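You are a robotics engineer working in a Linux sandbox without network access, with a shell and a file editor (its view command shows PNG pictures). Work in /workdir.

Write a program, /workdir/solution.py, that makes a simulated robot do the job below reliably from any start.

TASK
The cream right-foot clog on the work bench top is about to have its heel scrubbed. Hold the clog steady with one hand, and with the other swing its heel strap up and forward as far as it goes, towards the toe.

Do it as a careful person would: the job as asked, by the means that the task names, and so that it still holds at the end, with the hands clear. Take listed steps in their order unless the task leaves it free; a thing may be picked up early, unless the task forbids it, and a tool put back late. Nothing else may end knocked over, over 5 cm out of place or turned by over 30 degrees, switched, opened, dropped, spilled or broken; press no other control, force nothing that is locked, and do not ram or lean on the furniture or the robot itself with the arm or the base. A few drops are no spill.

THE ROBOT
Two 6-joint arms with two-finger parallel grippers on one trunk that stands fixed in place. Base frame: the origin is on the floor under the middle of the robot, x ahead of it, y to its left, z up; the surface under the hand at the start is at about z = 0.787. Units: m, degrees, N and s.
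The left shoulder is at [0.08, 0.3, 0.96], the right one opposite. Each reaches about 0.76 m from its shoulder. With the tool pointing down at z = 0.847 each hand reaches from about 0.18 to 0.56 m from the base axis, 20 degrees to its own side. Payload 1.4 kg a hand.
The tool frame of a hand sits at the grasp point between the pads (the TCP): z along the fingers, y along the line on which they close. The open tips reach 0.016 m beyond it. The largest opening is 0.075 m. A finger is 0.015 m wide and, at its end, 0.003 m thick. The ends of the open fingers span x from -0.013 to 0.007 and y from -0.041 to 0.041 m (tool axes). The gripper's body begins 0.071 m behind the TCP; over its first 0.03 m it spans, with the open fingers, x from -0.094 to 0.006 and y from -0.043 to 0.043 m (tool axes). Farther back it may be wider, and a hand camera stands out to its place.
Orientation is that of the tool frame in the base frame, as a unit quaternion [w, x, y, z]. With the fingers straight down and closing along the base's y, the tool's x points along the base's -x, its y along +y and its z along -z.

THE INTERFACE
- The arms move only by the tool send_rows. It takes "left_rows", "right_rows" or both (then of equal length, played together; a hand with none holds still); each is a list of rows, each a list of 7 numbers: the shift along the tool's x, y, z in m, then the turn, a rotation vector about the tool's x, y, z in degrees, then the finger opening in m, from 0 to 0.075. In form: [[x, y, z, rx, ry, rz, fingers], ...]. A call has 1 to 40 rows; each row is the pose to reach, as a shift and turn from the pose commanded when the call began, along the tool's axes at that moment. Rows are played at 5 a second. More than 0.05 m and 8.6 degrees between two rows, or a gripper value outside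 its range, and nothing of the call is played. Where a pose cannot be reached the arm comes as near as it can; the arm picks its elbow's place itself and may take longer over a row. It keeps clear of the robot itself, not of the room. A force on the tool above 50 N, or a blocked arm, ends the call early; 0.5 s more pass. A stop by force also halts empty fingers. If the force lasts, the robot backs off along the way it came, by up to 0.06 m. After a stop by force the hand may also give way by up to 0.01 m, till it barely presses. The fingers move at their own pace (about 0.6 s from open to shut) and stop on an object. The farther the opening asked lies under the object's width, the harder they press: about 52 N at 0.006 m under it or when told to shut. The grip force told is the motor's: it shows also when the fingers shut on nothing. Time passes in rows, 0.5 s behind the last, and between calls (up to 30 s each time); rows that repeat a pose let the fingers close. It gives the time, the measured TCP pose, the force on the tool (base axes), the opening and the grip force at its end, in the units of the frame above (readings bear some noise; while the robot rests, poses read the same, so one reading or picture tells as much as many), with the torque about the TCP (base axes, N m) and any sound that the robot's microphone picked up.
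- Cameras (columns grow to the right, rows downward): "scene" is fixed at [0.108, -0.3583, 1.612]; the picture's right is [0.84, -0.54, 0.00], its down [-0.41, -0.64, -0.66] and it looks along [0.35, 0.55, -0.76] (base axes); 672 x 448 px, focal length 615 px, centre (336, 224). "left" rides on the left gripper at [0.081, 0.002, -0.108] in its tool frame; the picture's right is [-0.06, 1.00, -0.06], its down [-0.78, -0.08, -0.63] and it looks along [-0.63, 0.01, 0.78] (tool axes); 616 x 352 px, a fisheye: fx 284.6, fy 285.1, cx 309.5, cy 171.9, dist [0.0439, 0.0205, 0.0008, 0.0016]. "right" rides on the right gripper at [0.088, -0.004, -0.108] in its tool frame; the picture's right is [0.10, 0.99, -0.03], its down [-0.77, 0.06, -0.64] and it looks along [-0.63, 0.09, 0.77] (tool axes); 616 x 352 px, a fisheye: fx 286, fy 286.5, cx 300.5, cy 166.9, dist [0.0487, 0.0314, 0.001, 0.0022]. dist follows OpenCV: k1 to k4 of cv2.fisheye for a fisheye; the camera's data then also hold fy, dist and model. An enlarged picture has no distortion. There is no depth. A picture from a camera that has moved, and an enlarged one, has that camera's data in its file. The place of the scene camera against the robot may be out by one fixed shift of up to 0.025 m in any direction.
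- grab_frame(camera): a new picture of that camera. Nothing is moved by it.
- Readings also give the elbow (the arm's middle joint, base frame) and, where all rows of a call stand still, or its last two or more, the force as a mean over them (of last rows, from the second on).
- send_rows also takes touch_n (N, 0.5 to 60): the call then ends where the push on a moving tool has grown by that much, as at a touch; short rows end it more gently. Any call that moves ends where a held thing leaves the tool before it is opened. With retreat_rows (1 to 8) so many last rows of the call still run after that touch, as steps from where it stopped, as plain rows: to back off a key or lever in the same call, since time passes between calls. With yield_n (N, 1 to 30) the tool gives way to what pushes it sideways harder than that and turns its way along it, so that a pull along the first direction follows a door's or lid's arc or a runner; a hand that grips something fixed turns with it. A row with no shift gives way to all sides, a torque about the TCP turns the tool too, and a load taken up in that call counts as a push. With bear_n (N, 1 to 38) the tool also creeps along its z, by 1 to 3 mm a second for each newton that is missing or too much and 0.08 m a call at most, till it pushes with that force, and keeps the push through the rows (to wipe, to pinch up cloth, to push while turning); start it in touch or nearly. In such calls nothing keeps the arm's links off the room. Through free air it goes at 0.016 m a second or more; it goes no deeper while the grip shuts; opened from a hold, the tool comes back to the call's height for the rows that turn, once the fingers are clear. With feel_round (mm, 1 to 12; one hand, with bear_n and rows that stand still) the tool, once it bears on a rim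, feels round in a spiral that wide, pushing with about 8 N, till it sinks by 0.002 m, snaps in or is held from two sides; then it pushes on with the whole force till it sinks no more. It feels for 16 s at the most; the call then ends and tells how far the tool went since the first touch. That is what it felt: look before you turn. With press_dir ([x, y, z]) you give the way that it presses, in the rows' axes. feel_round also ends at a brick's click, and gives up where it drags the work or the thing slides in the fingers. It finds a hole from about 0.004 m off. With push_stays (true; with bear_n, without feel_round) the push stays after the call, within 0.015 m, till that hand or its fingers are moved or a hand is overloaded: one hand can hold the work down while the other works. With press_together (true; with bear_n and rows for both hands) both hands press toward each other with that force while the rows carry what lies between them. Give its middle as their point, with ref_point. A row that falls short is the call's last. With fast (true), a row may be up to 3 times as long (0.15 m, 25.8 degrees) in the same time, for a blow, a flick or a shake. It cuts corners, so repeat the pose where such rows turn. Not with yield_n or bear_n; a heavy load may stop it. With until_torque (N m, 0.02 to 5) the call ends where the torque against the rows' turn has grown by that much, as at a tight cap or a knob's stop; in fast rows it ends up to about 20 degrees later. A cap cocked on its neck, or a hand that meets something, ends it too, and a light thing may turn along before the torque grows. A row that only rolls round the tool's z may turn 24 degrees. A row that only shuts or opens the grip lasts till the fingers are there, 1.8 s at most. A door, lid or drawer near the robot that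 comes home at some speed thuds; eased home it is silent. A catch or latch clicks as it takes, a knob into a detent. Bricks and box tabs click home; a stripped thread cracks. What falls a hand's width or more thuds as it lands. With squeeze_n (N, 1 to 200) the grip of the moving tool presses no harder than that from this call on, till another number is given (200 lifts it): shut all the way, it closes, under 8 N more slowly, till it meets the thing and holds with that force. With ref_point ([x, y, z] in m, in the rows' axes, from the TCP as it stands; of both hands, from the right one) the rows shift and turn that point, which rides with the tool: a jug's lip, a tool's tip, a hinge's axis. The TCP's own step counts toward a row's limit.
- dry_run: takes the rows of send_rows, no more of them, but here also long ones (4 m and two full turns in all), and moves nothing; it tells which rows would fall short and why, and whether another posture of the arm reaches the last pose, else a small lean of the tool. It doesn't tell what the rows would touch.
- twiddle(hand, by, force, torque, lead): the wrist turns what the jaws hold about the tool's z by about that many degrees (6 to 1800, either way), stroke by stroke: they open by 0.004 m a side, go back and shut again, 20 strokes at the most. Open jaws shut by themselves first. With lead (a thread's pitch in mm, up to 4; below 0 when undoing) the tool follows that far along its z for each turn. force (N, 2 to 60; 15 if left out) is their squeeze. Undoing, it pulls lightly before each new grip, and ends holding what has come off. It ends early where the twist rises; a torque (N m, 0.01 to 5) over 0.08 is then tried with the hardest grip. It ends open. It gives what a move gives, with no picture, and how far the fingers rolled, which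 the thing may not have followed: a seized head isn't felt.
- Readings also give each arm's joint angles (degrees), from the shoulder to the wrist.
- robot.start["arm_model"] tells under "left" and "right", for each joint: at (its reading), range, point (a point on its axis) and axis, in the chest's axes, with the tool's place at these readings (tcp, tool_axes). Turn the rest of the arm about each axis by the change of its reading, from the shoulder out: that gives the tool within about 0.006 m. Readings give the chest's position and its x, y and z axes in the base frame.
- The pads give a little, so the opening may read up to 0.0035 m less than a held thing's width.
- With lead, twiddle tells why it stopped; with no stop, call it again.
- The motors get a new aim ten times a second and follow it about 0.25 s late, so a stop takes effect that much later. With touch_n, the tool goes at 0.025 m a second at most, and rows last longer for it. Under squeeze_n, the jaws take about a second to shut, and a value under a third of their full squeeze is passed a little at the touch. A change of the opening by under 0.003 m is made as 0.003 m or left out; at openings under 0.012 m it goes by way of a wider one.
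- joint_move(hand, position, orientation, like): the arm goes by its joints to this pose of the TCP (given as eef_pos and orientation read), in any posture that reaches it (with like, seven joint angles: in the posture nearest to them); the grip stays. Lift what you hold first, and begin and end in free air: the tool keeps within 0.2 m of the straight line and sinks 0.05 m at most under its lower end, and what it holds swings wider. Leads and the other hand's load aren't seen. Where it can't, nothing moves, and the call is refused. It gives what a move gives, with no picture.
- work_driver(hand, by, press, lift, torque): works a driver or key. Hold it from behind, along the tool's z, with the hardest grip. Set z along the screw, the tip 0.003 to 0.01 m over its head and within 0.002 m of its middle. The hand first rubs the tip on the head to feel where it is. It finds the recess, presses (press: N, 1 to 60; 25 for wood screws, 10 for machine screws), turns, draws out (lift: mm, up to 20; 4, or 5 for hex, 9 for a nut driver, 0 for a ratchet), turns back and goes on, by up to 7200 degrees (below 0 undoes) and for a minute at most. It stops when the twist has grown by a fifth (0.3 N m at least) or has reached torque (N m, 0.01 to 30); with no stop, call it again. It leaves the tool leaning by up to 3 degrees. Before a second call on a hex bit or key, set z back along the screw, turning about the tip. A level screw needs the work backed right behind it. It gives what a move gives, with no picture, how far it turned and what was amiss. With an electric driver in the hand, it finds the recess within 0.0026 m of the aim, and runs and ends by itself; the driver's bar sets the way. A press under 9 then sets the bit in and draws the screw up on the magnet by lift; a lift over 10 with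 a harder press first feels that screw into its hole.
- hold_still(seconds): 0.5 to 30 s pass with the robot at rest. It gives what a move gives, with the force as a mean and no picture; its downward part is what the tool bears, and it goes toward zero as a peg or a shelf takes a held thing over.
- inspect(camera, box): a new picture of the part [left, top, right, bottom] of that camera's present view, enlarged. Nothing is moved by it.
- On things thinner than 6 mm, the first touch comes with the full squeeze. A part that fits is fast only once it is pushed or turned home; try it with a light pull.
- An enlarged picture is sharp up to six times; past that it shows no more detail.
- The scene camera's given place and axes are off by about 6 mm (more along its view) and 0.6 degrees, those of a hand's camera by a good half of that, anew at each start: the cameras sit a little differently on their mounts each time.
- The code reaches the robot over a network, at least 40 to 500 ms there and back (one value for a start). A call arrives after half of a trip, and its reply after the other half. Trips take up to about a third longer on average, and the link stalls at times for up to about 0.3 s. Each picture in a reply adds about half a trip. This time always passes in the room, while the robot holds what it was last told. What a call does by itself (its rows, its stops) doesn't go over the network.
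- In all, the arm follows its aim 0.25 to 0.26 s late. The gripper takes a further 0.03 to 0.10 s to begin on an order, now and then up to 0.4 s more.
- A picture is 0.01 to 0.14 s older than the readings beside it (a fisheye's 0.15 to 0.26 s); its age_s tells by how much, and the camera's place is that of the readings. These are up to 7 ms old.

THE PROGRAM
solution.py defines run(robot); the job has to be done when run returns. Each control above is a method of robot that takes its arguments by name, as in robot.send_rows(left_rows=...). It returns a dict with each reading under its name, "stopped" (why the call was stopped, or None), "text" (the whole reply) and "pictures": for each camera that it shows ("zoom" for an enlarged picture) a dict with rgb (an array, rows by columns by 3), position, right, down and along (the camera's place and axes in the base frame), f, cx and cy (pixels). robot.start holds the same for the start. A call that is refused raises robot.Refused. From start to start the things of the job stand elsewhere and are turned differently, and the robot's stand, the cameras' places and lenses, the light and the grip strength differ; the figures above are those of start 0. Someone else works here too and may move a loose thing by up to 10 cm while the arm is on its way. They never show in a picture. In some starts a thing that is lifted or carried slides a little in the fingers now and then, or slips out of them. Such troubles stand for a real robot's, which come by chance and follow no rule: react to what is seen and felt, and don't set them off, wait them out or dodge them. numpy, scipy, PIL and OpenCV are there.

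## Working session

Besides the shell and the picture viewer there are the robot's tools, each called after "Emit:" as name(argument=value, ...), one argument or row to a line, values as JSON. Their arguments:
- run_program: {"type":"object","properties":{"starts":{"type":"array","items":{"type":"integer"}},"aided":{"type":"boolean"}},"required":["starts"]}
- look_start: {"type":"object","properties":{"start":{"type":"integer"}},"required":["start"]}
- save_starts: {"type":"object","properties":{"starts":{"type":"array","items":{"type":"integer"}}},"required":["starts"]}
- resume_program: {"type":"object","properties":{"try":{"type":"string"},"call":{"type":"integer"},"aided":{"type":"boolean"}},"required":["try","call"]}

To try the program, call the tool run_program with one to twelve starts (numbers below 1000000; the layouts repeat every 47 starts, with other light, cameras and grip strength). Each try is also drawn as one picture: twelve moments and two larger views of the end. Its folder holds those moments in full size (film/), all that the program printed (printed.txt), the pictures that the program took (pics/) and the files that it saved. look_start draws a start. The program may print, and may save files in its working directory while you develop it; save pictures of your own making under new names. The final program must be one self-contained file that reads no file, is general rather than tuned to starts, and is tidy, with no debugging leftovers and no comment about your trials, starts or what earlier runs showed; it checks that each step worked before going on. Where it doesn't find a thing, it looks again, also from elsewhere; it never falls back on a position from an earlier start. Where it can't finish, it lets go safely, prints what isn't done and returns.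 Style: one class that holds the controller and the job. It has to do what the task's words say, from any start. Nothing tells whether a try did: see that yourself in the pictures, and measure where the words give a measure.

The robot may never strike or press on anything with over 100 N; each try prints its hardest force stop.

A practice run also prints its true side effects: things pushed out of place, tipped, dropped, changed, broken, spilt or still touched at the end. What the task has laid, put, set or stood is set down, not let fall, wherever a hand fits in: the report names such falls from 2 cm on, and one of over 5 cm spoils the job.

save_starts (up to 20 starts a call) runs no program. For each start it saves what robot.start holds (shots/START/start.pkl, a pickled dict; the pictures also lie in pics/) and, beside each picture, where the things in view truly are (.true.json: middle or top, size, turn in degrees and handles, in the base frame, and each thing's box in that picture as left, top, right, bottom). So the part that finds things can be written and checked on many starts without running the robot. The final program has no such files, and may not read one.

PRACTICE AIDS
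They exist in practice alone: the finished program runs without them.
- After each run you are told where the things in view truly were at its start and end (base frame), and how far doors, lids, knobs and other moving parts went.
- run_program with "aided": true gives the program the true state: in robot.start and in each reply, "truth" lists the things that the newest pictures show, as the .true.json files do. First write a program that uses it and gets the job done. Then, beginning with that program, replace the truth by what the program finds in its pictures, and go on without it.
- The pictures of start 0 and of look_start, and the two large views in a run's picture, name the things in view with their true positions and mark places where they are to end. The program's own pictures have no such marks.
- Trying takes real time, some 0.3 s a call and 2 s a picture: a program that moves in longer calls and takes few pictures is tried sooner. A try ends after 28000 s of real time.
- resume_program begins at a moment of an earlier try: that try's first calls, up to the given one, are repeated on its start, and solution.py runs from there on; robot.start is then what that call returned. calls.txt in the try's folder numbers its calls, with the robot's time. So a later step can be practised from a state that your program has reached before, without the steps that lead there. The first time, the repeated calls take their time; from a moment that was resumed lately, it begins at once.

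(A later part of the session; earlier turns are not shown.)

```bash
cd /workdir && wc src/*.py && cat src/d_job.py
```

```text
  218  1468  9952 src/a_geom.py
  253  1737 13867 src/b_vision.py
  296  2028 16025 src/c_plan.py
  428  2406 21895 src/d_job.py
 1195  7639 61739 total
PARKED = np.array([0, 0, 75, 75, 0, 0]) * DEG
USUAL_LAG = np.array([0.2, 0.6, 0.4, 0.3, 0.3, 0.25]) * DEG
FAIR_FIT, GOOD_FIT, SURE_FIT = 0.4, 0.5, 0.65
ATTEMPTS = 16
SWING_STEP, OVERSWING = 8 * DEG, 6 * DEG
SLACK = 3.5 * DEG  # how far the strap stays behind the hand's readings for each N m
ASKEW, LONGEST_TURN = 14 * DEG, 15 * DEG


class Setback(Exception):
    """A step did not work; the hands let go and the job is taken up again from a new look."""


class ClogJob:
    def __init__(self, robot):
        self.robot = robot
        self.reply = robot.start
        self.aim = {hand: self.joints(hand) for hand in SIDE}
        self.lag = {hand: np.outer([-1, 1], USUAL_LAG) for hand in SIDE}
        self.opening = {hand: WIDE_OPEN for hand in SIDE}
        self.refusals = {hand: 0 for hand in SIDE}
        self.last_view = {hand: self.joints(hand) for hand in SIDE}
        self.state, self.covariance = FIRST_GUESS.copy(), np.diag(FIRST_SPREAD ** 2)
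        self.rng = np.random.default_rng(0)
        self.holding = self.gripping = self.hold = self.held_at = None
        self.torque = 1.0
        self.lost, self.surveyed, self.brought_nearer = True, False, False
        self.first_seen = self.before_turning = None
        self.under_way, self.failures = None, []
        self.turns = self.swings_to_stop = 0

    # Moving

    def joints(self, hand):
        return read_joints(self.reply, hand)

    def pose(self, hand, q=None):
        """The tool's true pose at joint readings q, by default the present ones."""
        return pose_of(hand, (self.joints(hand) if q is None else q) + self.state[OFFSET[hand]])

    def send(self, aims, pace=1.0):
        """Leads the aim of one arm, or of both together, through joint angles that are given by hand."""
        paths, count = {}, 1
        for hand, path in aims.items():
            corners = np.vstack([self.aim[hand], np.clip(path, JOINT_LOW, JOINT_HIGH)])
            fine = np.concatenate([np.linspace(a, b, 30) for a, b in zip(corners, corners[1:])])
            position, axes = pose_of(hand, fine)
            turns = Rotation.from_matrix(inverse(axes[:-1]) @ axes[1:]).magnitude()
            shifts = np.linalg.norm(np.diff(position, axis=0), axis=1)
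            length = np.r_[0, np.cumsum(np.maximum(shifts / 0.035, turns / (7 * DEG)))] / pace
            paths[hand], count = (length, fine), max(count, 1 + int(length[-1]))
        for shares in np.array_split(np.r_[1:count + 1, count] / count, 1 + count // 40):
            rows, steps = {}, {}
            for hand, (length, fine) in paths.items():
                steps[hand] = np.stack([np.interp(shares * length[-1], length, angles) for angles in fine.T], -1)
                (origin, frame), (position, axes) = pose_of(hand, self.aim[hand]), pose_of(hand, steps[hand])
                rows[hand + "_rows"] = np.c_[(position - origin) @ frame,
                                             Rotation.from_matrix(frame.T @ axes).as_rotvec(degrees=True),
                                             np.full(len(shares), self.opening[hand])].tolist()
            self.reply = self.robot.send_rows(**rows)
            trouble = re.search(r"(stopped in|out of reach.*?) row (\d+).*", self.reply["text"])
            last = min(int(trouble[2]), len(shares)) - 1 if trouble else -1
            for hand in aims:
                let_go = self.reply["stopped"] or trouble and hand not in (self.holding, self.gripping)
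                self.aim[hand] = self.joints(hand) if let_go else steps[hand][last]
            if trouble or self.reply["stopped"]:
                raise Setback(self.reply["stopped"] or trouble[0])

    def lead(self, hand, change):
        """How far the aim has to be ahead of joints that move this way, against their friction."""
        back, forth = self.lag[hand]
        return (forth + back) / 2 + (forth - back) / 2 * np.tanh(change / (0.04 * DEG))

    def move(self, hand, path, pace=1.0):
        """Moves through free air, and learns from where the joints come to rest how they lag."""
        path = np.atleast_2d(path)
        changes = np.diff(path, axis=0, prepend=[self.joints(hand)])
        self.send({hand: path + self.lead(hand, changes)}, pace)
        lag = np.clip(self.aim[hand] - self.joints(hand), -2.5 * DEG, 2.5 * DEG)
        self.lag[hand] += 0.8 * (np.outer([-1, 1], changes[-1]) > 0.06 * DEG) * (lag - self.lag[hand])

    def glide(self, hand, goal):
        """Moves the tool in a straight line to the pose at joint readings `goal`."""
        (start, start_axes), (end, end_axes) = pose_of(hand, self.joints(hand)), pose_of(hand, goal)
        share = np.linspace(0, 1, 5)[1:, None]
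        axes = start_axes @ turn(share * Rotation.from_matrix(start_axes.T @ end_axes).as_rotvec())
        self.move(hand, joints_for(hand, start + share * (end - start), axes), 0.25)

    def trim(self, hand, goal):
        """Takes out a small miss with the wrist alone, since the large joints stick and then jump."""
        q = self.joints(hand)
        wrist, error = jacobian(hand, q)[:3, 3:], pose_of(hand, goal)[0] - pose_of(hand, q)[0]
        q[3:] += np.linalg.solve(wrist.T @ wrist + 0.04 ** 2 * np.eye(3), wrist.T @ error)
        self.move(hand, q, 0.25)

    def miss(self, hand, goal):
        return np.linalg.norm(self.pose(hand)[0] - self.pose(hand, goal)[0])

    def set_fingers(self, hand, opening):
        self.opening[hand] = opening
        self.send({hand: self.aim[hand]})

    def gap(self, hand, q, other_q):
        return gap_between(*(arm_balls(h, joints + self.state[OFFSET[h]], self.opening[h])
                             for h, joints in ((hand, q), (OTHER[hand], other_q))))

    def free_room(self, hand, q):
        """The room between an arm at q and the clog, the bench, the trunk and the other arm."""
        gap = self.gap(hand, q, self.joints(OTHER[hand]))
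        return np.min([gap, *clearances(hand, self.state, q, self.opening[hand])], 0)

    def travel(self, hand, goal):
        """Goes to `goal` along a curve that keeps clear of things."""
        start = self.joints(hand)
        share = np.linspace(0, 1, 16)[1:, None]
        vias = (start + goal) / 2 + self.rng.normal(size=(250, 6)) * np.linspace(0, 0.7, 250)[:, None] * [.5, .7, .7, 1, 1, 1]
        paths = (1 - share) ** 2 * start + 2 * share * (1 - share) * vias[:, None] + share ** 2 * goal
        room = self.free_room(hand, paths)
        steps = np.linalg.norm(np.diff(pose_of(hand, paths)[0], axis=1), axis=-1)
        cost = (shortfall(room, 0.01, 0.07) + shortfall(joint_room(paths), 1 * DEG, 6 * DEG)).mean(1) + steps.sum(1)
        best = np.argmin(cost + 0.05 * np.linalg.norm(vias - vias[0], axis=1))
        if room[best].min() < min(0.007, self.free_room(hand, start), room[best, -1]) - 0.002 * (1 + self.refusals[hand]):
            self.refusals[hand] += 1
            raise Setback(f"no clear way for the {hand} arm")
        self.refusals[hand] = 0
        try:
            self.move(hand, paths[best])
        except Setback:
            reached = np.linalg.norm(paths[best] - self.joints(hand), axis=1).argmin()
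            self.move(hand, np.vstack([start, paths[best, :reached]])[::-1])
            raise
        self.check_aim(hand, paths[best, -1] - paths[best, -2])

    def check_aim(self, hand, last_change):
        """A stop leaves the arm's own aim off the one kept here; in free air that shows as a lag beyond friction's."""
        if np.abs(self.aim[hand] - self.joints(hand) - USUAL_LAG * np.sign(last_change)).max() > 2 * DEG:
            self.lag[hand] = np.outer([-1, 1], USUAL_LAG)
            self.aim[hand] = self.joints(hand) + self.lead(hand, last_change)

    def upper_hand_first(self):
        """The order in which the arms get out of each other's way; one that has found no way waits for the other."""
        return sorted(SIDE, key=lambda hand: (self.refusals[hand], -self.pose(hand)[0][2]))

    # Seeing

    def shoot(self, camera):
        return make_shot(camera, self.robot.grab_frame(camera=camera)["pictures"][camera], self.reply)

    def doubt(self, index, spread):
        index = np.r_[index]
        self.covariance[index, index] += np.square(spread)

    def look(self, camera):
        """Takes a picture and, if the clog is about where it was thought to be, refines the estimate."""
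        shot = self.shoot(camera)
        self.doubt((0, 1, YAW), (0.0015, 0.0015, 0.7 * DEG))
        if camera in SIDE:
            moved = np.linalg.norm(self.joints(camera) - self.last_view[camera])
            self.doubt(OFFSET[camera], np.interp(moved, [0, 1], [0.1, 0.7]) * DEG)
            self.last_view[camera] = self.joints(camera)
        share, state, covariance = track(shot, self.state, self.covariance, self.rng)
        seen = share >= (FAIR_FIT if self.gripping else GOOD_FIT)
        if seen:
            self.state, self.covariance = state, covariance
        return seen

    def keep_sight(self, hand):
        if not self.look(hand):
            self.lost = True
            raise Setback("the clog isn't seen where it was")

    def viewpoint(self, hand, others_way=()):
        """Joint readings from which the hand's camera sees the whole clog from above, out of the other arm's way."""
        q = PARKED + self.rng.uniform([-60, -25, -35, -60, -50, -40], [60, 55, 35, 5, 50, 40], (30000, 6)) * DEG
        tcp, axes = self.pose(hand, q)
        sight = self.state[PLACE] + MIDDLE - tcp - apply(axes, [0.085, 0, -0.108])
        cost = (shortfall((unit(sight) * apply(axes, [-0.45, 0, 0.893])).sum(-1), 0.97, 1)
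                + ((np.linalg.norm(sight, axis=1) - 0.35) / 0.08) ** 2 + shortfall(-unit(sight)[:, 2], 0.4, 0.7)
                + shortfall(SIDE[hand] * (tcp[:, 1] - self.state[1]), 0, 0.12) + 0.2 * (q[:, 4:] ** 2).sum(1))
        q, cost = q[np.argsort(cost)[:300]], np.sort(cost)[:300]
        room = np.min([self.free_room(hand, q), *(self.gap(hand, q, other_q) for other_q in others_way)], 0)
        return q[np.argmin(cost + shortfall(room, 0.06, 0.12))]

    def spot(self, shot):
        """Searches one picture for the clog, and tells whether it is there."""
        share, state, covariance = search(shot, self.state, self.covariance, self.rng)
        if share >= SURE_FIT:
            self.state, self.covariance, self.lost = state, covariance, False
            self.doubt((0, 1, 2, YAW), (0.008, 0.008, 0.01, 3 * DEG))
        return share >= SURE_FIT

    def find(self):
        """Searches the whole bench with each camera, and again with the arms raised and turned."""
        if not self.surveyed:
            self.state, self.covariance = FIRST_GUESS.copy(), np.diag(FIRST_SPREAD ** 2)
        for swivel in (None, 0, -22, 25):
            if swivel is not None:
                self.park(swivel * DEG)
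            if any(self.spot(self.shoot(camera)) for camera in MOUNT):
                return
        raise Setback("the clog isn't in sight")

    def survey(self):
        """Measures the clog and its strap with both hands' cameras."""
        if self.lost:
            self.find()
        for hand in self.upper_hand_first():
            self.travel(hand, self.viewpoint(hand))
            self.keep_sight(hand)
        self.surveyed = True
        if self.first_seen is None or np.linalg.norm(self.first_seen[:2] - self.state[:2]) > 0.16:
            self.first_seen = self.state.copy()

    def park(self, swivel=0.0):
        for hand in 3 * self.upper_hand_first():
            goal = np.r_[SIDE[hand] * swivel, PARKED[1:]]
            if self.miss(hand, goal) > 0.05:
                self.guarded(self.travel, hand, goal)

    # The job

    def dislike(self, hand, q):
        """The added cost of poses like those at which a step has failed."""
        position, axes = pose_of(hand, q)
        cost = np.zeros(q.shape[:-1])
        for place, rotation in (pose_of(*failure) for failure in self.failures if failure[0] == hand):
            cost += 2 * np.exp(-((position - place) ** 2).sum(-1) / 0.03 ** 2 - ((axes - rotation) ** 2).sum((-1, -2)) / 0.5)
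        return cost

    def stand_before(self, hand, touch, opening):
        self.under_way = hand, joints_at(hand, self.state, touch)
        self.opening[hand] = opening
        self.travel(hand, joints_at(hand, self.state, touch, STAND_OFF))

    def reach_in(self, hand, touch):
        """Goes straight in to a touch, steering by the hand's camera."""
        for back in (0.55 * STAND_OFF, 0.3 * STAND_OFF, 0):
            self.keep_sight(hand)
            goal = joints_at(hand, self.state, touch, back)
            if joint_room(goal + 0.6 * NEARLY_STRETCHED) < 0:
                raise Setback(f"the {hand} hand's place is out of reach")
            self.glide(hand, goal)
        self.keep_sight(hand)
        goal = joints_at(hand, self.state, touch)
        for tolerance in (0.005, 0.008):
            if self.miss(hand, goal) > tolerance:
                self.glide(hand, goal)
        for tolerance in (0.0015, 0.003):
            if tolerance < self.miss(hand, goal) < 0.012:
                self.trim(hand, goal)
        self.note = f"want miss {1000 * self.miss(hand, goal):.0f}"
        if self.miss(hand, goal) > 0.007:
            raise Setback(f"the {hand} hand doesn't get to its place")

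    def holding_aim(self, strength, counterforce=0):
        push = self.hold[strength] * turn(self.state[YAW] * UP) @ self.hold["push"]
        hand, q = self.holding, self.held_at
        aim = lean(hand, q, push + counterforce)
        return q + (aim - q) * bearable_share(hand, q, aim) + self.lead(hand, 0)

    def come_close(self, hand, touch):
        """Brings the shut fingers to just short of their place on the clog."""
        near, other = before_last_step(touch), OTHER[hand]
        way_in = np.array([joints_at(hand, self.state, near, back) for back in (STAND_OFF, 0)])
        if self.gap(other, self.joints(other), way_in).min() < 0.05:
            self.travel(other, self.viewpoint(other, way_in))
        self.stand_before(hand, near, 0.0)
        self.keep_sight(other)
        self.holding, self.hold = hand, touch
        self.reach_in(hand, near)

    def push_clog(self, pushes):
        """Carries out the best of these pushes, and tells whether there was one."""
        _, hand, touch, after = plan_push(self.state, pushes, self.dislike)
        if hand:
            self.note = f"PUSH {(after[YAW] - self.state[YAW]) / DEG:.0f} {hand[0]} x{touch['point'][0] * 1000:.0f} c{_:.1f}"
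            self.come_close(hand, touch)
            self.state[:SIZE] = after[:SIZE]
            self.doubt((0, 1, YAW), (0.012, 0.012, 6 * DEG))
            self.glide(hand, joints_at(hand, self.state, touch))
        return bool(hand)

    def straighten(self):
        """If the clog has been turned since it was first seen, pushes it part of the way back. Tells whether it did."""
        askew = (self.first_seen[YAW] - self.state[YAW] + np.pi) % (2 * np.pi) - np.pi
        if self.turns >= 5 or not ASKEW < abs(askew) < 60 * DEG:
            return False
        if not self.turns:
            self.before_turning = self.state[PLACE].copy()
        change = np.sign(askew) * min(abs(askew) - ASKEW / 3, LONGEST_TURN)
        pushed = self.push_clog(turning_pushes(self.state, change, self.before_turning))
        self.turns += pushed
        return pushed

    def hold_down(self, hand, hold):
        """Sets the shut fingers on the clog and leans on them lightly."""
        self.come_close(hand, hold)
        self.glide(hand, joints_at(hand, self.state, before_last_step(hold, 0.15)))
        self.held_at = joints_at(hand, self.state, hold)
        self.send({hand: self.holding_aim("light")}, 0.2)
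        self.note = f"want rest {np.round(1000 * (self.pose(hand)[0] - self.pose(hand, self.held_at)[0]) @ turn(self.state[YAW] * UP))}"
        self.check_hold()
        self.doubt((0, 1, YAW), (0.003, 0.003, 1.5 * DEG))

    def check_hold(self):
        """The arm's links bend by a tenth of its lean at most; any more and the fingers have moved."""
        if self.miss(self.holding, self.held_at) > 0.012 + 0.1 * self.miss(self.holding, self.aim[self.holding]):
            self.under_way = self.holding, self.held_at
            raise Setback("the clog isn't held steady")

    def check_grip(self):
        if not 0.014 < self.reply[self.gripping + "_finger_gap"] < 0.034:
            raise Setback("the strap isn't between the fingers")

    def grip_strap(self, hand, grip):
        self.stand_before(hand, grip, GRIP_OPENING)
        self.gripping = hand
        self.reach_in(hand, grip)
        self.set_fingers(hand, 0.0)
        self.check_grip()
        self.check_hold()

    def swing(self, hand, grip, end):
        """Turns the gripped strap about its hinge step by step, leaning harder as long as it lags."""
        def bearing():
            x, _, z = (self.pose(hand)[0] - self.state[PLACE]) @ turn(self.state[YAW] * UP) - HINGE * self.state[SIZE]
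            return np.arctan2(z, -x)

        def lean_to(angle, torque):
            there = with_strap_at(self.state, angle)
            q, before = (joints_at(hand, with_strap_at(there, a), grip) for a in (angle, angle - 0.01))
            force, moment, counterforce = swing_loads(there, self.hold, grip, torque)
            self.under_way = hand, q
            self.send({hand: lean(hand, q, force, moment) + self.lead(hand, q - before),
                       self.holding: self.holding_aim("firm", counterforce)}, 0.4)
            self.note = f"want {angle / DEG:.0f} now {(bearing() - zero) / DEG:.0f} torque {torque:.1f} holder {1000 * self.miss(self.holding, self.held_at):.0f}"
            self.state[STRAP] = np.clip(bearing() - zero - SLACK * torque, start, STRAP_FORWARD)
            self.check_grip()
            self.check_hold()

        start, zero = self.state[STRAP], bearing() - self.state[STRAP]
        self.doubt((0, 1, YAW, STRAP), (0.008, 0.008, 4 * DEG, 10 * DEG))
        lean_to(start, 0.5 * self.torque)
        for angle in np.linspace(start, end, 2 + int((end - start) / SWING_STEP))[1:]:
            lean_to(angle, self.torque)
            behind = angle - (bearing() - zero)
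            self.torque = np.clip(self.torque + 5 * behind, 0.3, 2.5)
            if behind > 15 * DEG:
                raise Setback("the strap doesn't follow")
        lean_to(end + SLACK * self.torque + OVERSWING * (end >= STRAP_FORWARD), self.torque)
        self.swings_to_stop += end >= STRAP_FORWARD

    def back_off(self, hand, first_step):
        position, axes = pose_of(hand, self.joints(hand))
        path = joints_for(hand, position + first_step - np.outer(np.linspace(0, STAND_OFF, 8), axes[:, 2]), axes)
        free = (joint_room(path) > 1 * DEG) & (trunk_room(*arm_balls(hand, path, 0)) > 0)
        self.move(hand, path[:max(4, np.cumprod(free).sum())], 0.4)

    def release_strap(self):
        hand, self.gripping = self.gripping, None
        if hand:
            self.send({hand: self.joints(hand) + self.lead(hand, 0), self.holding: self.holding_aim("light")}, 0.4)
            self.set_fingers(hand, GRIP_OPENING)
            self.back_off(hand, 0)
            self.look(hand)

    def release_clog(self):
        hand, self.holding = self.holding, None
        if hand:
            self.send({hand: self.joints(hand) + self.lead(hand, 0)}, 0.4)
            self.back_off(hand, -1.2 * turn(self.state[YAW] * UP) @ self.hold["last_step"])
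            self.doubt((0, 1, YAW), (0.004, 0.004, 2 * DEG))

    def strap_is_forward(self):
        """The strap has been led to its stop and is seen there; a doubtful look calls for a second push."""
        short = STRAP_FORWARD - self.state[STRAP] + np.sqrt(self.covariance[STRAP, STRAP])
        return self.swings_to_stop > 0 and short < (4 if self.swings_to_stop == 1 else 7) * DEG

    def attempt(self, last):
        """Looks, and does the next part of the job. Tells whether it was seen to be done already."""
        self.survey()
        if not last and self.straighten():
            return False
        if last or self.strap_is_forward():
            return self.strap_is_forward()
        cost, holder, hold, strokes = plan(self.state, self.dislike)
        self.note = ("PLAN", holder or "-", hold, strokes, cost)
        if cost > POOR_PLAN and not self.brought_nearer and self.push_clog(nearing_pushes(self.state)):
            self.brought_nearer = True
            return False
        if not strokes:
            raise Setback("the hands don't reach the clog and its strap")
        self.hold_down(holder, hold)
        for grip, end in strokes:
            self.grip_strap(OTHER[holder], grip)
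            self.swing(OTHER[holder], grip, end)
            self.release_strap()
        return False

    def guarded(self, step, *arguments):
        try:
            return step(*arguments)
        except (Setback, self.robot.Refused) as trouble:
            print("Setback:", trouble)
            self.note = f"SETBACK {trouble}"
            if self.under_way:
                self.failures.append(self.under_way)
            return False
        finally:
            self.under_way = None

    def run(self):
        if self.spot(make_shot("scene", self.reply["pictures"]["scene"], self.reply)):
            self.first_seen = self.state.copy()
        for hand in SIDE:
            self.guarded(self.move, hand, [np.r_[self.joints(hand)[0], (self.joints(hand) + PARKED)[1:] / 2], PARKED])
        for number in range(ATTEMPTS):
            done = self.guarded(self.attempt, number == ATTEMPTS - 1)
            self.guarded(self.release_strap)
            self.guarded(self.release_clog)
            if done:
                break
        self.guarded(self.park)
        print("The heel strap is right forward." if done else "Not done: the heel strap isn't seen to be right forward.")


def run(robot):
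    ClogJob(robot).run()
```

```bash
cd /workdir && cat src/c_plan.py
```

```text
FROM_CLOG = distance_field(sole_grid(60), upper_grid(40))
FROM_STRAP = distance_field(strap_grid(60) * [1, 1, 1.15])
GRIP_OPENING = 0.042
STAND_OFF = 0.07
POOR_PLAN, WORST_PLAN = 20.0, 50.0
STIFF_HINGE = 2.1  # N m that plans allow for
FARTHEST_LEAN = 0.185
SURE_FRICTION = 0.4
SOLE_FRONT = 0.072  # where the sole leaves the bench; the strap's hinge tips the clog over this line


def combinations(*values):
    return np.array(list(itertools.product(*values)), float).T


def with_strap_at(state, angle):
    return np.r_[state[:STRAP], angle, state[STRAP + 1:]]


def joints_at(hand, state, touch, back=0.0):
    """Joint readings that put the hand at a touch (a tool pose on clog or strap), or so far short of it."""
    part = turn(state[YAW] * UP) @ strap_turn(state[STRAP] * touch["on_strap"])
    rotation = part @ touch["axes"]
    position = in_base(state, touch["point"].reshape(-1, 3), touch["on_strap"]).reshape(touch["point"].shape)
    return joints_for(hand, position - back * rotation[..., 2], rotation) - state[OFFSET[hand]]


def trunk_room(centres, radii):
    """How far a hand and its forearm are from the robot's trunk."""
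    return (np.maximum(centres[..., 0] - 0.15, centres[..., 2] - 0.905) - radii)[..., :-4].min(-1)


def clearances(hand, state, q, opening):
    """The room round the arm, that of its fingers from the clog, and that of its fingers from the strap."""
    centres, radii = arm_balls(hand, q + state[OFFSET[hand]], opening)
    local = (centres - state[PLACE]) @ turn(state[YAW] * UP) / state[SIZE]
    bench = local[..., 2] * state[SIZE] - radii
    clog = FROM_CLOG(local) * state[SIZE] - radii
    strap = FROM_STRAP((local - HINGE) @ strap_turn(state[STRAP])) * state[SIZE] - radii
    room = np.min([bench.min(-1), trunk_room(centres, radii), np.minimum(clog, strap)[..., FINGER_BALLS:].min(-1)], 0)
    return room, clog[..., :FINGER_BALLS].min(-1), strap[..., :FINGER_BALLS].min(-1)


def pick(touches, which):
    return {key: value[which] for key, value in touches.items()}


def aimed_axes(heading, tilt, roll):
    """Tool axes that point along a level heading, tilted down, and rolled from the camera hanging below."""
    level = np.stack([np.broadcast_to(-UP, heading.shape), np.cross(UP, heading), heading], -1)
    return level @ turn(np.outer(tilt, [0, 1, 0])) @ turn(np.outer(roll, UP))


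def touching(point, axes, last_step, cost):
    """Touches of the shut fingers, which are moved along their last step till they meet the clog."""
    fingers = hand_balls(0)[:FINGER_BALLS]
    for _ in range(4):
        gap = (FROM_CLOG(point[:, None] + fingers[:, :3] @ inverse(axes)) - fingers[:, 3]).min(-1)
        point += np.outer(gap, unit(last_step))
    return {"point": point, "axes": axes, "last_step": np.broadcast_to(last_step, point.shape), "cost": cost,
            "on_strap": np.zeros(len(cost), bool)}


def resting(point, axes, drop, push, cost, **forces):
    """Holds, where the fingers come straight down on the clog from the height `drop`.

    They push along `push`, with `light` N by themselves and `firm` N while the strap is swung. The other hand
    then presses the strap toward its hinge with the share `press` of that and pulls it round with `pull` N per N m.
    """
    return {**touching(point, axes, -drop * UP, cost), "push": np.broadcast_to(push, point.shape),
            **{key: np.full(len(cost), value) for key, value in forces.items()}}


def heel_holds():
    """Shut fingers laid over the heel's rim, under the strap."""
    def rim(t):
        width, _, _, height = SOLE(np.abs(t))
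        return vectors(-0.96 * HALF_LENGTH * np.cos(t), 0.86 * np.sign(t) * width, height) / 1000

    where, skew, tilt, roll = combinations(range(-36, 37, 9), range(-60, 61, 15), (18, 26, 34),
                                           (-110, -90, -70, -50, 50, 70, 90, 110)) * DEG
    inward = unit(np.cross(rim(where + 0.02) - rim(where - 0.02), UP))
    heading = apply(turn(np.outer(skew, UP)), inward)
    axes = aimed_axes(heading, tilt, roll)
    point = rim(where) + 0.014 * heading / np.cos(0.7 * skew)[:, None] + 0.008 * UP - 0.016 * axes[..., 2]
    cost = where ** 2 + (skew / 1.6) ** 2 + ((tilt - 0.42) / 0.45) ** 2 + ((np.abs(roll) - np.pi / 2) / 0.9) ** 2
    return resting(point, axes, 0.005, unit(0.15 * inward - UP), cost, light=5.5, firm=16.0, press=0.0, pull=4.5)


def upper_holds():
    """Shut fingertips set on the ridge of the upper."""
    x, heading, tilt, roll = combinations((4, 20, 36, 44, 52, 62), np.arange(0, 360, 20) * DEG,
                                          np.arange(20, 81, 15) * DEG, np.arange(-135, 136, 45) * DEG)
    axes = aimed_axes(vectors(np.cos(heading), np.sin(heading), 0), tilt, roll)
    point = vectors(x, 0, UPPER(np.arccos(-x / HALF_LENGTH))[0] + 10) / 1000 - 0.016 * axes[..., 2]
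    push = unit(np.array([-0.2, 0, -1]))
    cost = 0.3 + (1 - axes[..., 2] @ push) ** 2
    return resting(point, axes, 0.015, push, cost, light=10.0, firm=27.0, press=0.33, pull=2.0)


def sole_touches(x, inward):
    """Shut fingertips against the sole's wall, pushing along `inward` through the point x of its long axis."""
    heading, tilt, roll = combinations(range(0, 360, 20), range(20, 81, 15), range(-135, 181, 45)) * DEG
    axes = aimed_axes(vectors(np.cos(heading), np.sin(heading), 0), tilt, roll)
    point = [x, 0, 0.024] - inward * [0.165, 0.075, 0] - 0.016 * axes[..., 2]
    return touching(point, axes, 0.008 * inward, shortfall(axes[..., 2] @ inward, 0.15, 0.5))


def all_grips():
    """Ways to pinch the strap from edge to edge, and how awkward each is."""
    bearing, skew, twist, flip = combinations(np.arange(-36, 37, 6) * DEG, np.arange(-60, 61, 10) * DEG,
                                              np.arange(-30, 31, 10) * DEG, (-1, 1))
    along = unit(strap_line(bearing + 0.01) - strap_line(bearing - 0.01))
    z, y = apply(turn(np.outer(skew, UP)), np.cross(along, UP)), np.outer(flip, UP)
    axes = turn(twist[:, None] * along) @ np.stack([np.cross(y, z), y, z], -1)
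    return {"point": strap_line(bearing) + apply(axes, [0.003, 0, 0.002]), "axes": axes, "along": along, "twist": twist,
            "cost": (twist / 0.55) ** 2 + (skew / 1.2) ** 2, "on_strap": np.ones(len(twist), bool)}


HOLDS, GRIPS = (heel_holds(), upper_holds()), all_grips()


def swing_loads(state, hold, grip, torque):
    """What turns the hinge with that torque: the pinch's force and moment, and the holding hand's counterforce."""
    heading = turn(state[YAW] * UP)
    strap, (forward, axis, _) = heading @ strap_turn(state[STRAP]), heading.T
    pull = np.multiply.outer(hold["pull"] * torque, strap[:, 2])
    press = np.multiply.outer(hold["press"] * hold["firm"], heading @ strap_turn(min(state[STRAP], np.pi / 2))[:, 0])
    arm = state[SIZE] * grip["point"] @ strap.T
    moment = np.multiply.outer(torque - np.cross(arm, press) @ axis, axis) - np.cross(arm, pull)
    counter = np.minimum((pull + press) @ forward, SURE_FRICTION * hold["firm"] + hold["firm"] * hold["push"][..., 0])
    return pull + press, moment, -np.multiply.outer(counter, forward)


def if_stiff(cost):
    """Flattens a cost that comes true only with a stiff hinge, so that it ranks below a sure collision."""
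    return np.minimum(cost, 4 + 0.15 * cost)


def reach_cost(hand, state, touches, opening, force, moment):
    """Which touches the hand reaches, its joints there, the cost of that, and the fingers' clearances."""
    q = joints_at(hand, state, touches)
    which = np.flatnonzero(joint_room(q) > 2 * DEG)
    q, force, moment = (np.broadcast_to(v, (len(q), np.shape(v)[-1]))[which] for v in (q, force, moment))
    room, from_clog, from_strap = clearances(hand, state, q, opening)
    aim = lean(hand, q, force, moment)
    cost = (touches["cost"][which] + shortfall(room, 0.008, 0.022) + shortfall(joint_room(q), 4 * DEG, 20 * DEG)
            + if_stiff(shortfall(joint_room(aim + NEARLY_STRETCHED), 2 * DEG, 10 * DEG))
            + shortfall(trunk_room(*arm_balls(hand, aim, 0)), 0, 0.02))
    return which, q, cost, from_clog, from_strap


def before_last_step(touch, share=1.0):
    return {**touch, "point": touch["point"] - share * touch.get("last_step", 0)}


def entry_cost(hand, state, touches, opening):
    """The cost of the straight way in to touches, or out of them."""
    cost = 0
    for back in (STAND_OFF / 2, STAND_OFF):
        q = joints_at(hand, state, before_last_step(touches), back)
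        cost = np.maximum(cost, shortfall(joint_room(q), 2 * DEG, 8 * DEG)
                          + shortfall(np.min(clearances(hand, state, q, opening), 0), 0.002, 0.01))
    return cost


def bearable_share(hand, q, aim):
    """How much of a lean the arm may take before it counts as blocked."""
    return np.minimum(1, FARTHEST_LEAN / np.linalg.norm(pose_of(hand, aim)[0] - pose_of(hand, q)[0], axis=-1))


def rated_holds(hand, state, holds, angles):
    """The holds in reach, with their joints and the cost of keeping them while the strap passes these angles."""
    holds = pick(holds, joint_room(joints_at(hand, state, holds)) > 2 * DEG)
    heading, q = turn(state[YAW] * UP), joints_at(hand, state, holds)
    if not len(q):
        return holds
    for angle in angles:
        counter = swing_loads(with_strap_at(state, angle), holds, pick(GRIPS, 0), STIFF_HINGE)[2]
        aim = lean(hand, q, holds["firm"][:, None] * holds["push"] @ heading.T + counter)
        holds["firm"] = holds["firm"] * bearable_share(hand, q, aim)
    tip = holds["point"] + 0.016 * holds["axes"][..., 2]
    worst = 0
    for angle in angles:
        now = with_strap_at(state, angle)
        force, _, counter = swing_loads(now, holds, pick(GRIPS, 0), STIFF_HINGE)
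        push = holds["firm"][:, None] * holds["push"] @ heading.T + counter
        tipping = STIFF_HINGE + state[SIZE] * (np.cross(HINGE - [SOLE_FRONT, 0, 0], force @ heading)
                                               + np.cross(tip - [SOLE_FRONT, 0, 0], push @ heading))[:, 1]
        _, _, cost, _, from_strap = reach_cost(hand, now, holds, 0, push, np.zeros(3))
        worst = np.maximum(worst, cost + shortfall(from_strap, 0.002, 0.011) + if_stiff(shortfall(-tipping, -0.15, 0.5)))
    worst += np.maximum(*(entry_cost(hand, with_strap_at(state, angle), holds, 0) for angle in angles[[0, -1]]))
    return {**holds, "joints": q, "aim": lean(hand, q, push), "cost": worst}


def grip_costs(hand, state, hold, angles):
    """For each grip at each strap angle: the joints, the cost of being there and that of getting in or out."""
    shape = len(GRIPS["cost"]), len(angles)
    joints, there, entry = np.zeros((*shape, 6)), np.full(shape, np.inf), np.full(shape, np.inf)
    for k, angle in enumerate(angles):
        now = with_strap_at(state, angle)
        force, moment, _ = swing_loads(now, hold, GRIPS, STIFF_HINGE)
        which, q, cost, from_clog, _ = reach_cost(hand, now, GRIPS, GRIP_OPENING, force, moment)
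        wringing = (moment @ turn(state[YAW] * UP) @ strap_turn(angle) * GRIPS["along"]).sum(-1) + 0.9 * GRIPS["twist"]
        joints[which, k] = q
        there[which, k] = (cost + shortfall(from_clog, 0.001, 0.008)
                           + if_stiff(shortfall(-np.abs(wringing[which]), -1, -0.2)))
        entry[which, k] = entry_cost(hand, now, pick(GRIPS, which), GRIP_OPENING)
    return joints, there, entry


def cheapest_strokes(there, entry):
    """Splits the swing into strokes, each with a grip of its own. Gives the cost and (grip, last angle's index)s."""
    last = there.shape[1] - 1
    plans = {last: (0.0, [])}
    for i in reversed(range(last)):
        cost = np.maximum.accumulate(there[:, i:], 1) + np.maximum(entry[:, i:], entry[:, [i]]) + 0.5
        plans[i] = min((cost[:, j - i].min() + plans[j][0], [(cost[:, j - i].argmin(), j)] + plans[j][1])
                       for j in range(i + 1, last + 1))
    return plans[0]


def plan_swing(state, end, dislike, worst):
    """The cheapest way to swing the strap to `end` under one hold: cost, holder, hold and (grip, angle) strokes."""
    angles = np.linspace(state[STRAP], end, 2 + int(abs(end - state[STRAP]) / (15 * DEG)))
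    choices = [(hand, rated_holds(hand, state, holds, angles)) for hand in SIDE for holds in HOLDS]
    best = worst, None, None, []
    for holder, holds in sorted(choices, key=lambda choice: choice[1]["cost"].min(initial=np.inf)):
        if holds["cost"].min(initial=np.inf) + 0.7 > best[0]:
            break
        swinger, hold_cost = OTHER[holder], holds["cost"] + dislike(holder, holds["joints"])
        grip_joints, there, entry = grip_costs(swinger, state, pick(holds, hold_cost.argmin()), angles)
        there += dislike(swinger, grip_joints)
        usable, least = there < there.min(0) + 3, cheapest_strokes(there, entry)[0]
        swinging_arm = arm_balls(swinger, grip_joints[usable] + state[OFFSET[swinger]], GRIP_OPENING)
        order = np.argsort(hold_cost)
        for h in np.r_[order[:40], order[40:400:4]]:
            if hold_cost[h] + least > best[0] - 0.15:
                break
            to_arm, to_aim = (gap_between(swinging_arm, arm_balls(holder, holds[key][h] + state[OFFSET[holder]], 0))
                              for key in ("joints", "aim"))
            beside = np.full(there.shape, np.inf)
            beside[usable] = there[usable] + shortfall(np.minimum(to_arm, to_aim + 0.008), 0.006, 0.018)
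            cost, strokes = cheapest_strokes(beside, entry)
            if cost + hold_cost[h] < best[0]:
                best = cost + hold_cost[h], holder, pick(holds, h), [(pick(GRIPS, g), angles[k]) for g, k in strokes]
    return best


def plan(state, dislike):
    """The best swing for the whole way, or for its first part if a change of hold makes that easier."""
    choice = plan_swing(state, STRAP_FORWARD, dislike, WORST_PLAN)
    for middle in (80 * DEG, 55 * DEG):
        if choice[0] > 3.5 and middle > state[STRAP] + 15 * DEG:
            first, *way = plan_swing(state, middle, dislike, choice[0] - 1)
            second = plan_swing(with_strap_at(state, middle), STRAP_FORWARD, dislike, choice[0] - first)[0]
            if first + second < choice[0] - 0.1:
                choice = first + second, *way
    return choice




def turning_pushes(state, change, place):
    """Pushes on toe or heel that turn the clog: touches, the state after, and the cost of leaving it off `place`."""
    for x, pivot in ((0.095, -0.055), (-0.105, 0.035)):
        after = state.copy()
        after[YAW] += change
        after[PLACE] += pivot * state[SIZE] * (turn(state[YAW] * UP) - turn(after[YAW] * UP))[:, 0]
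        yield sole_touches(x, vectors(0, np.sign(x * change), 0)), after, np.linalg.norm(after[PLACE] - place) / 0.005


def nearing_pushes(state):
    """Pushes that slide the clog a little toward the shoulder that is farther from it, in the same form."""
    toward = unit(vectors(0.08 - state[0], -0.3 * np.sign(state[1]) - state[1], 0))
    for inward in vectors([1, -1, 0, 0], [0, 0, 1, -1], 0):
        after, way = state.copy(), turn(state[YAW] * UP) @ inward
        after[PLACE] += 0.033 * way
        if way @ toward > 0.4:
            yield sole_touches(-0.012, inward), after, 10 * (1 - way @ toward)


def plan_push(state, pushes, dislike):
    """The cheapest of these pushes: cost, hand, touch and the state after it."""
    best = WORST_PLAN, None, None, None
    for touches, after, basic_cost in pushes:
        for hand in SIDE:
            cost = basic_cost + dislike(hand, joints_at(hand, state, touches))
            for now in (state, after):
                which, _, reach, _, from_strap = reach_cost(hand, now, touches, 0, np.zeros(3), np.zeros(3))
                there = np.full(len(cost), np.inf)
                there[which] = reach + shortfall(from_strap, 0.004, 0.015) + entry_cost(hand, now, pick(touches, which), 0)
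                cost += there / 2
            if cost.min() < best[0]:
                best = cost.min(), hand, pick(touches, cost.argmin()), after
    return best
```

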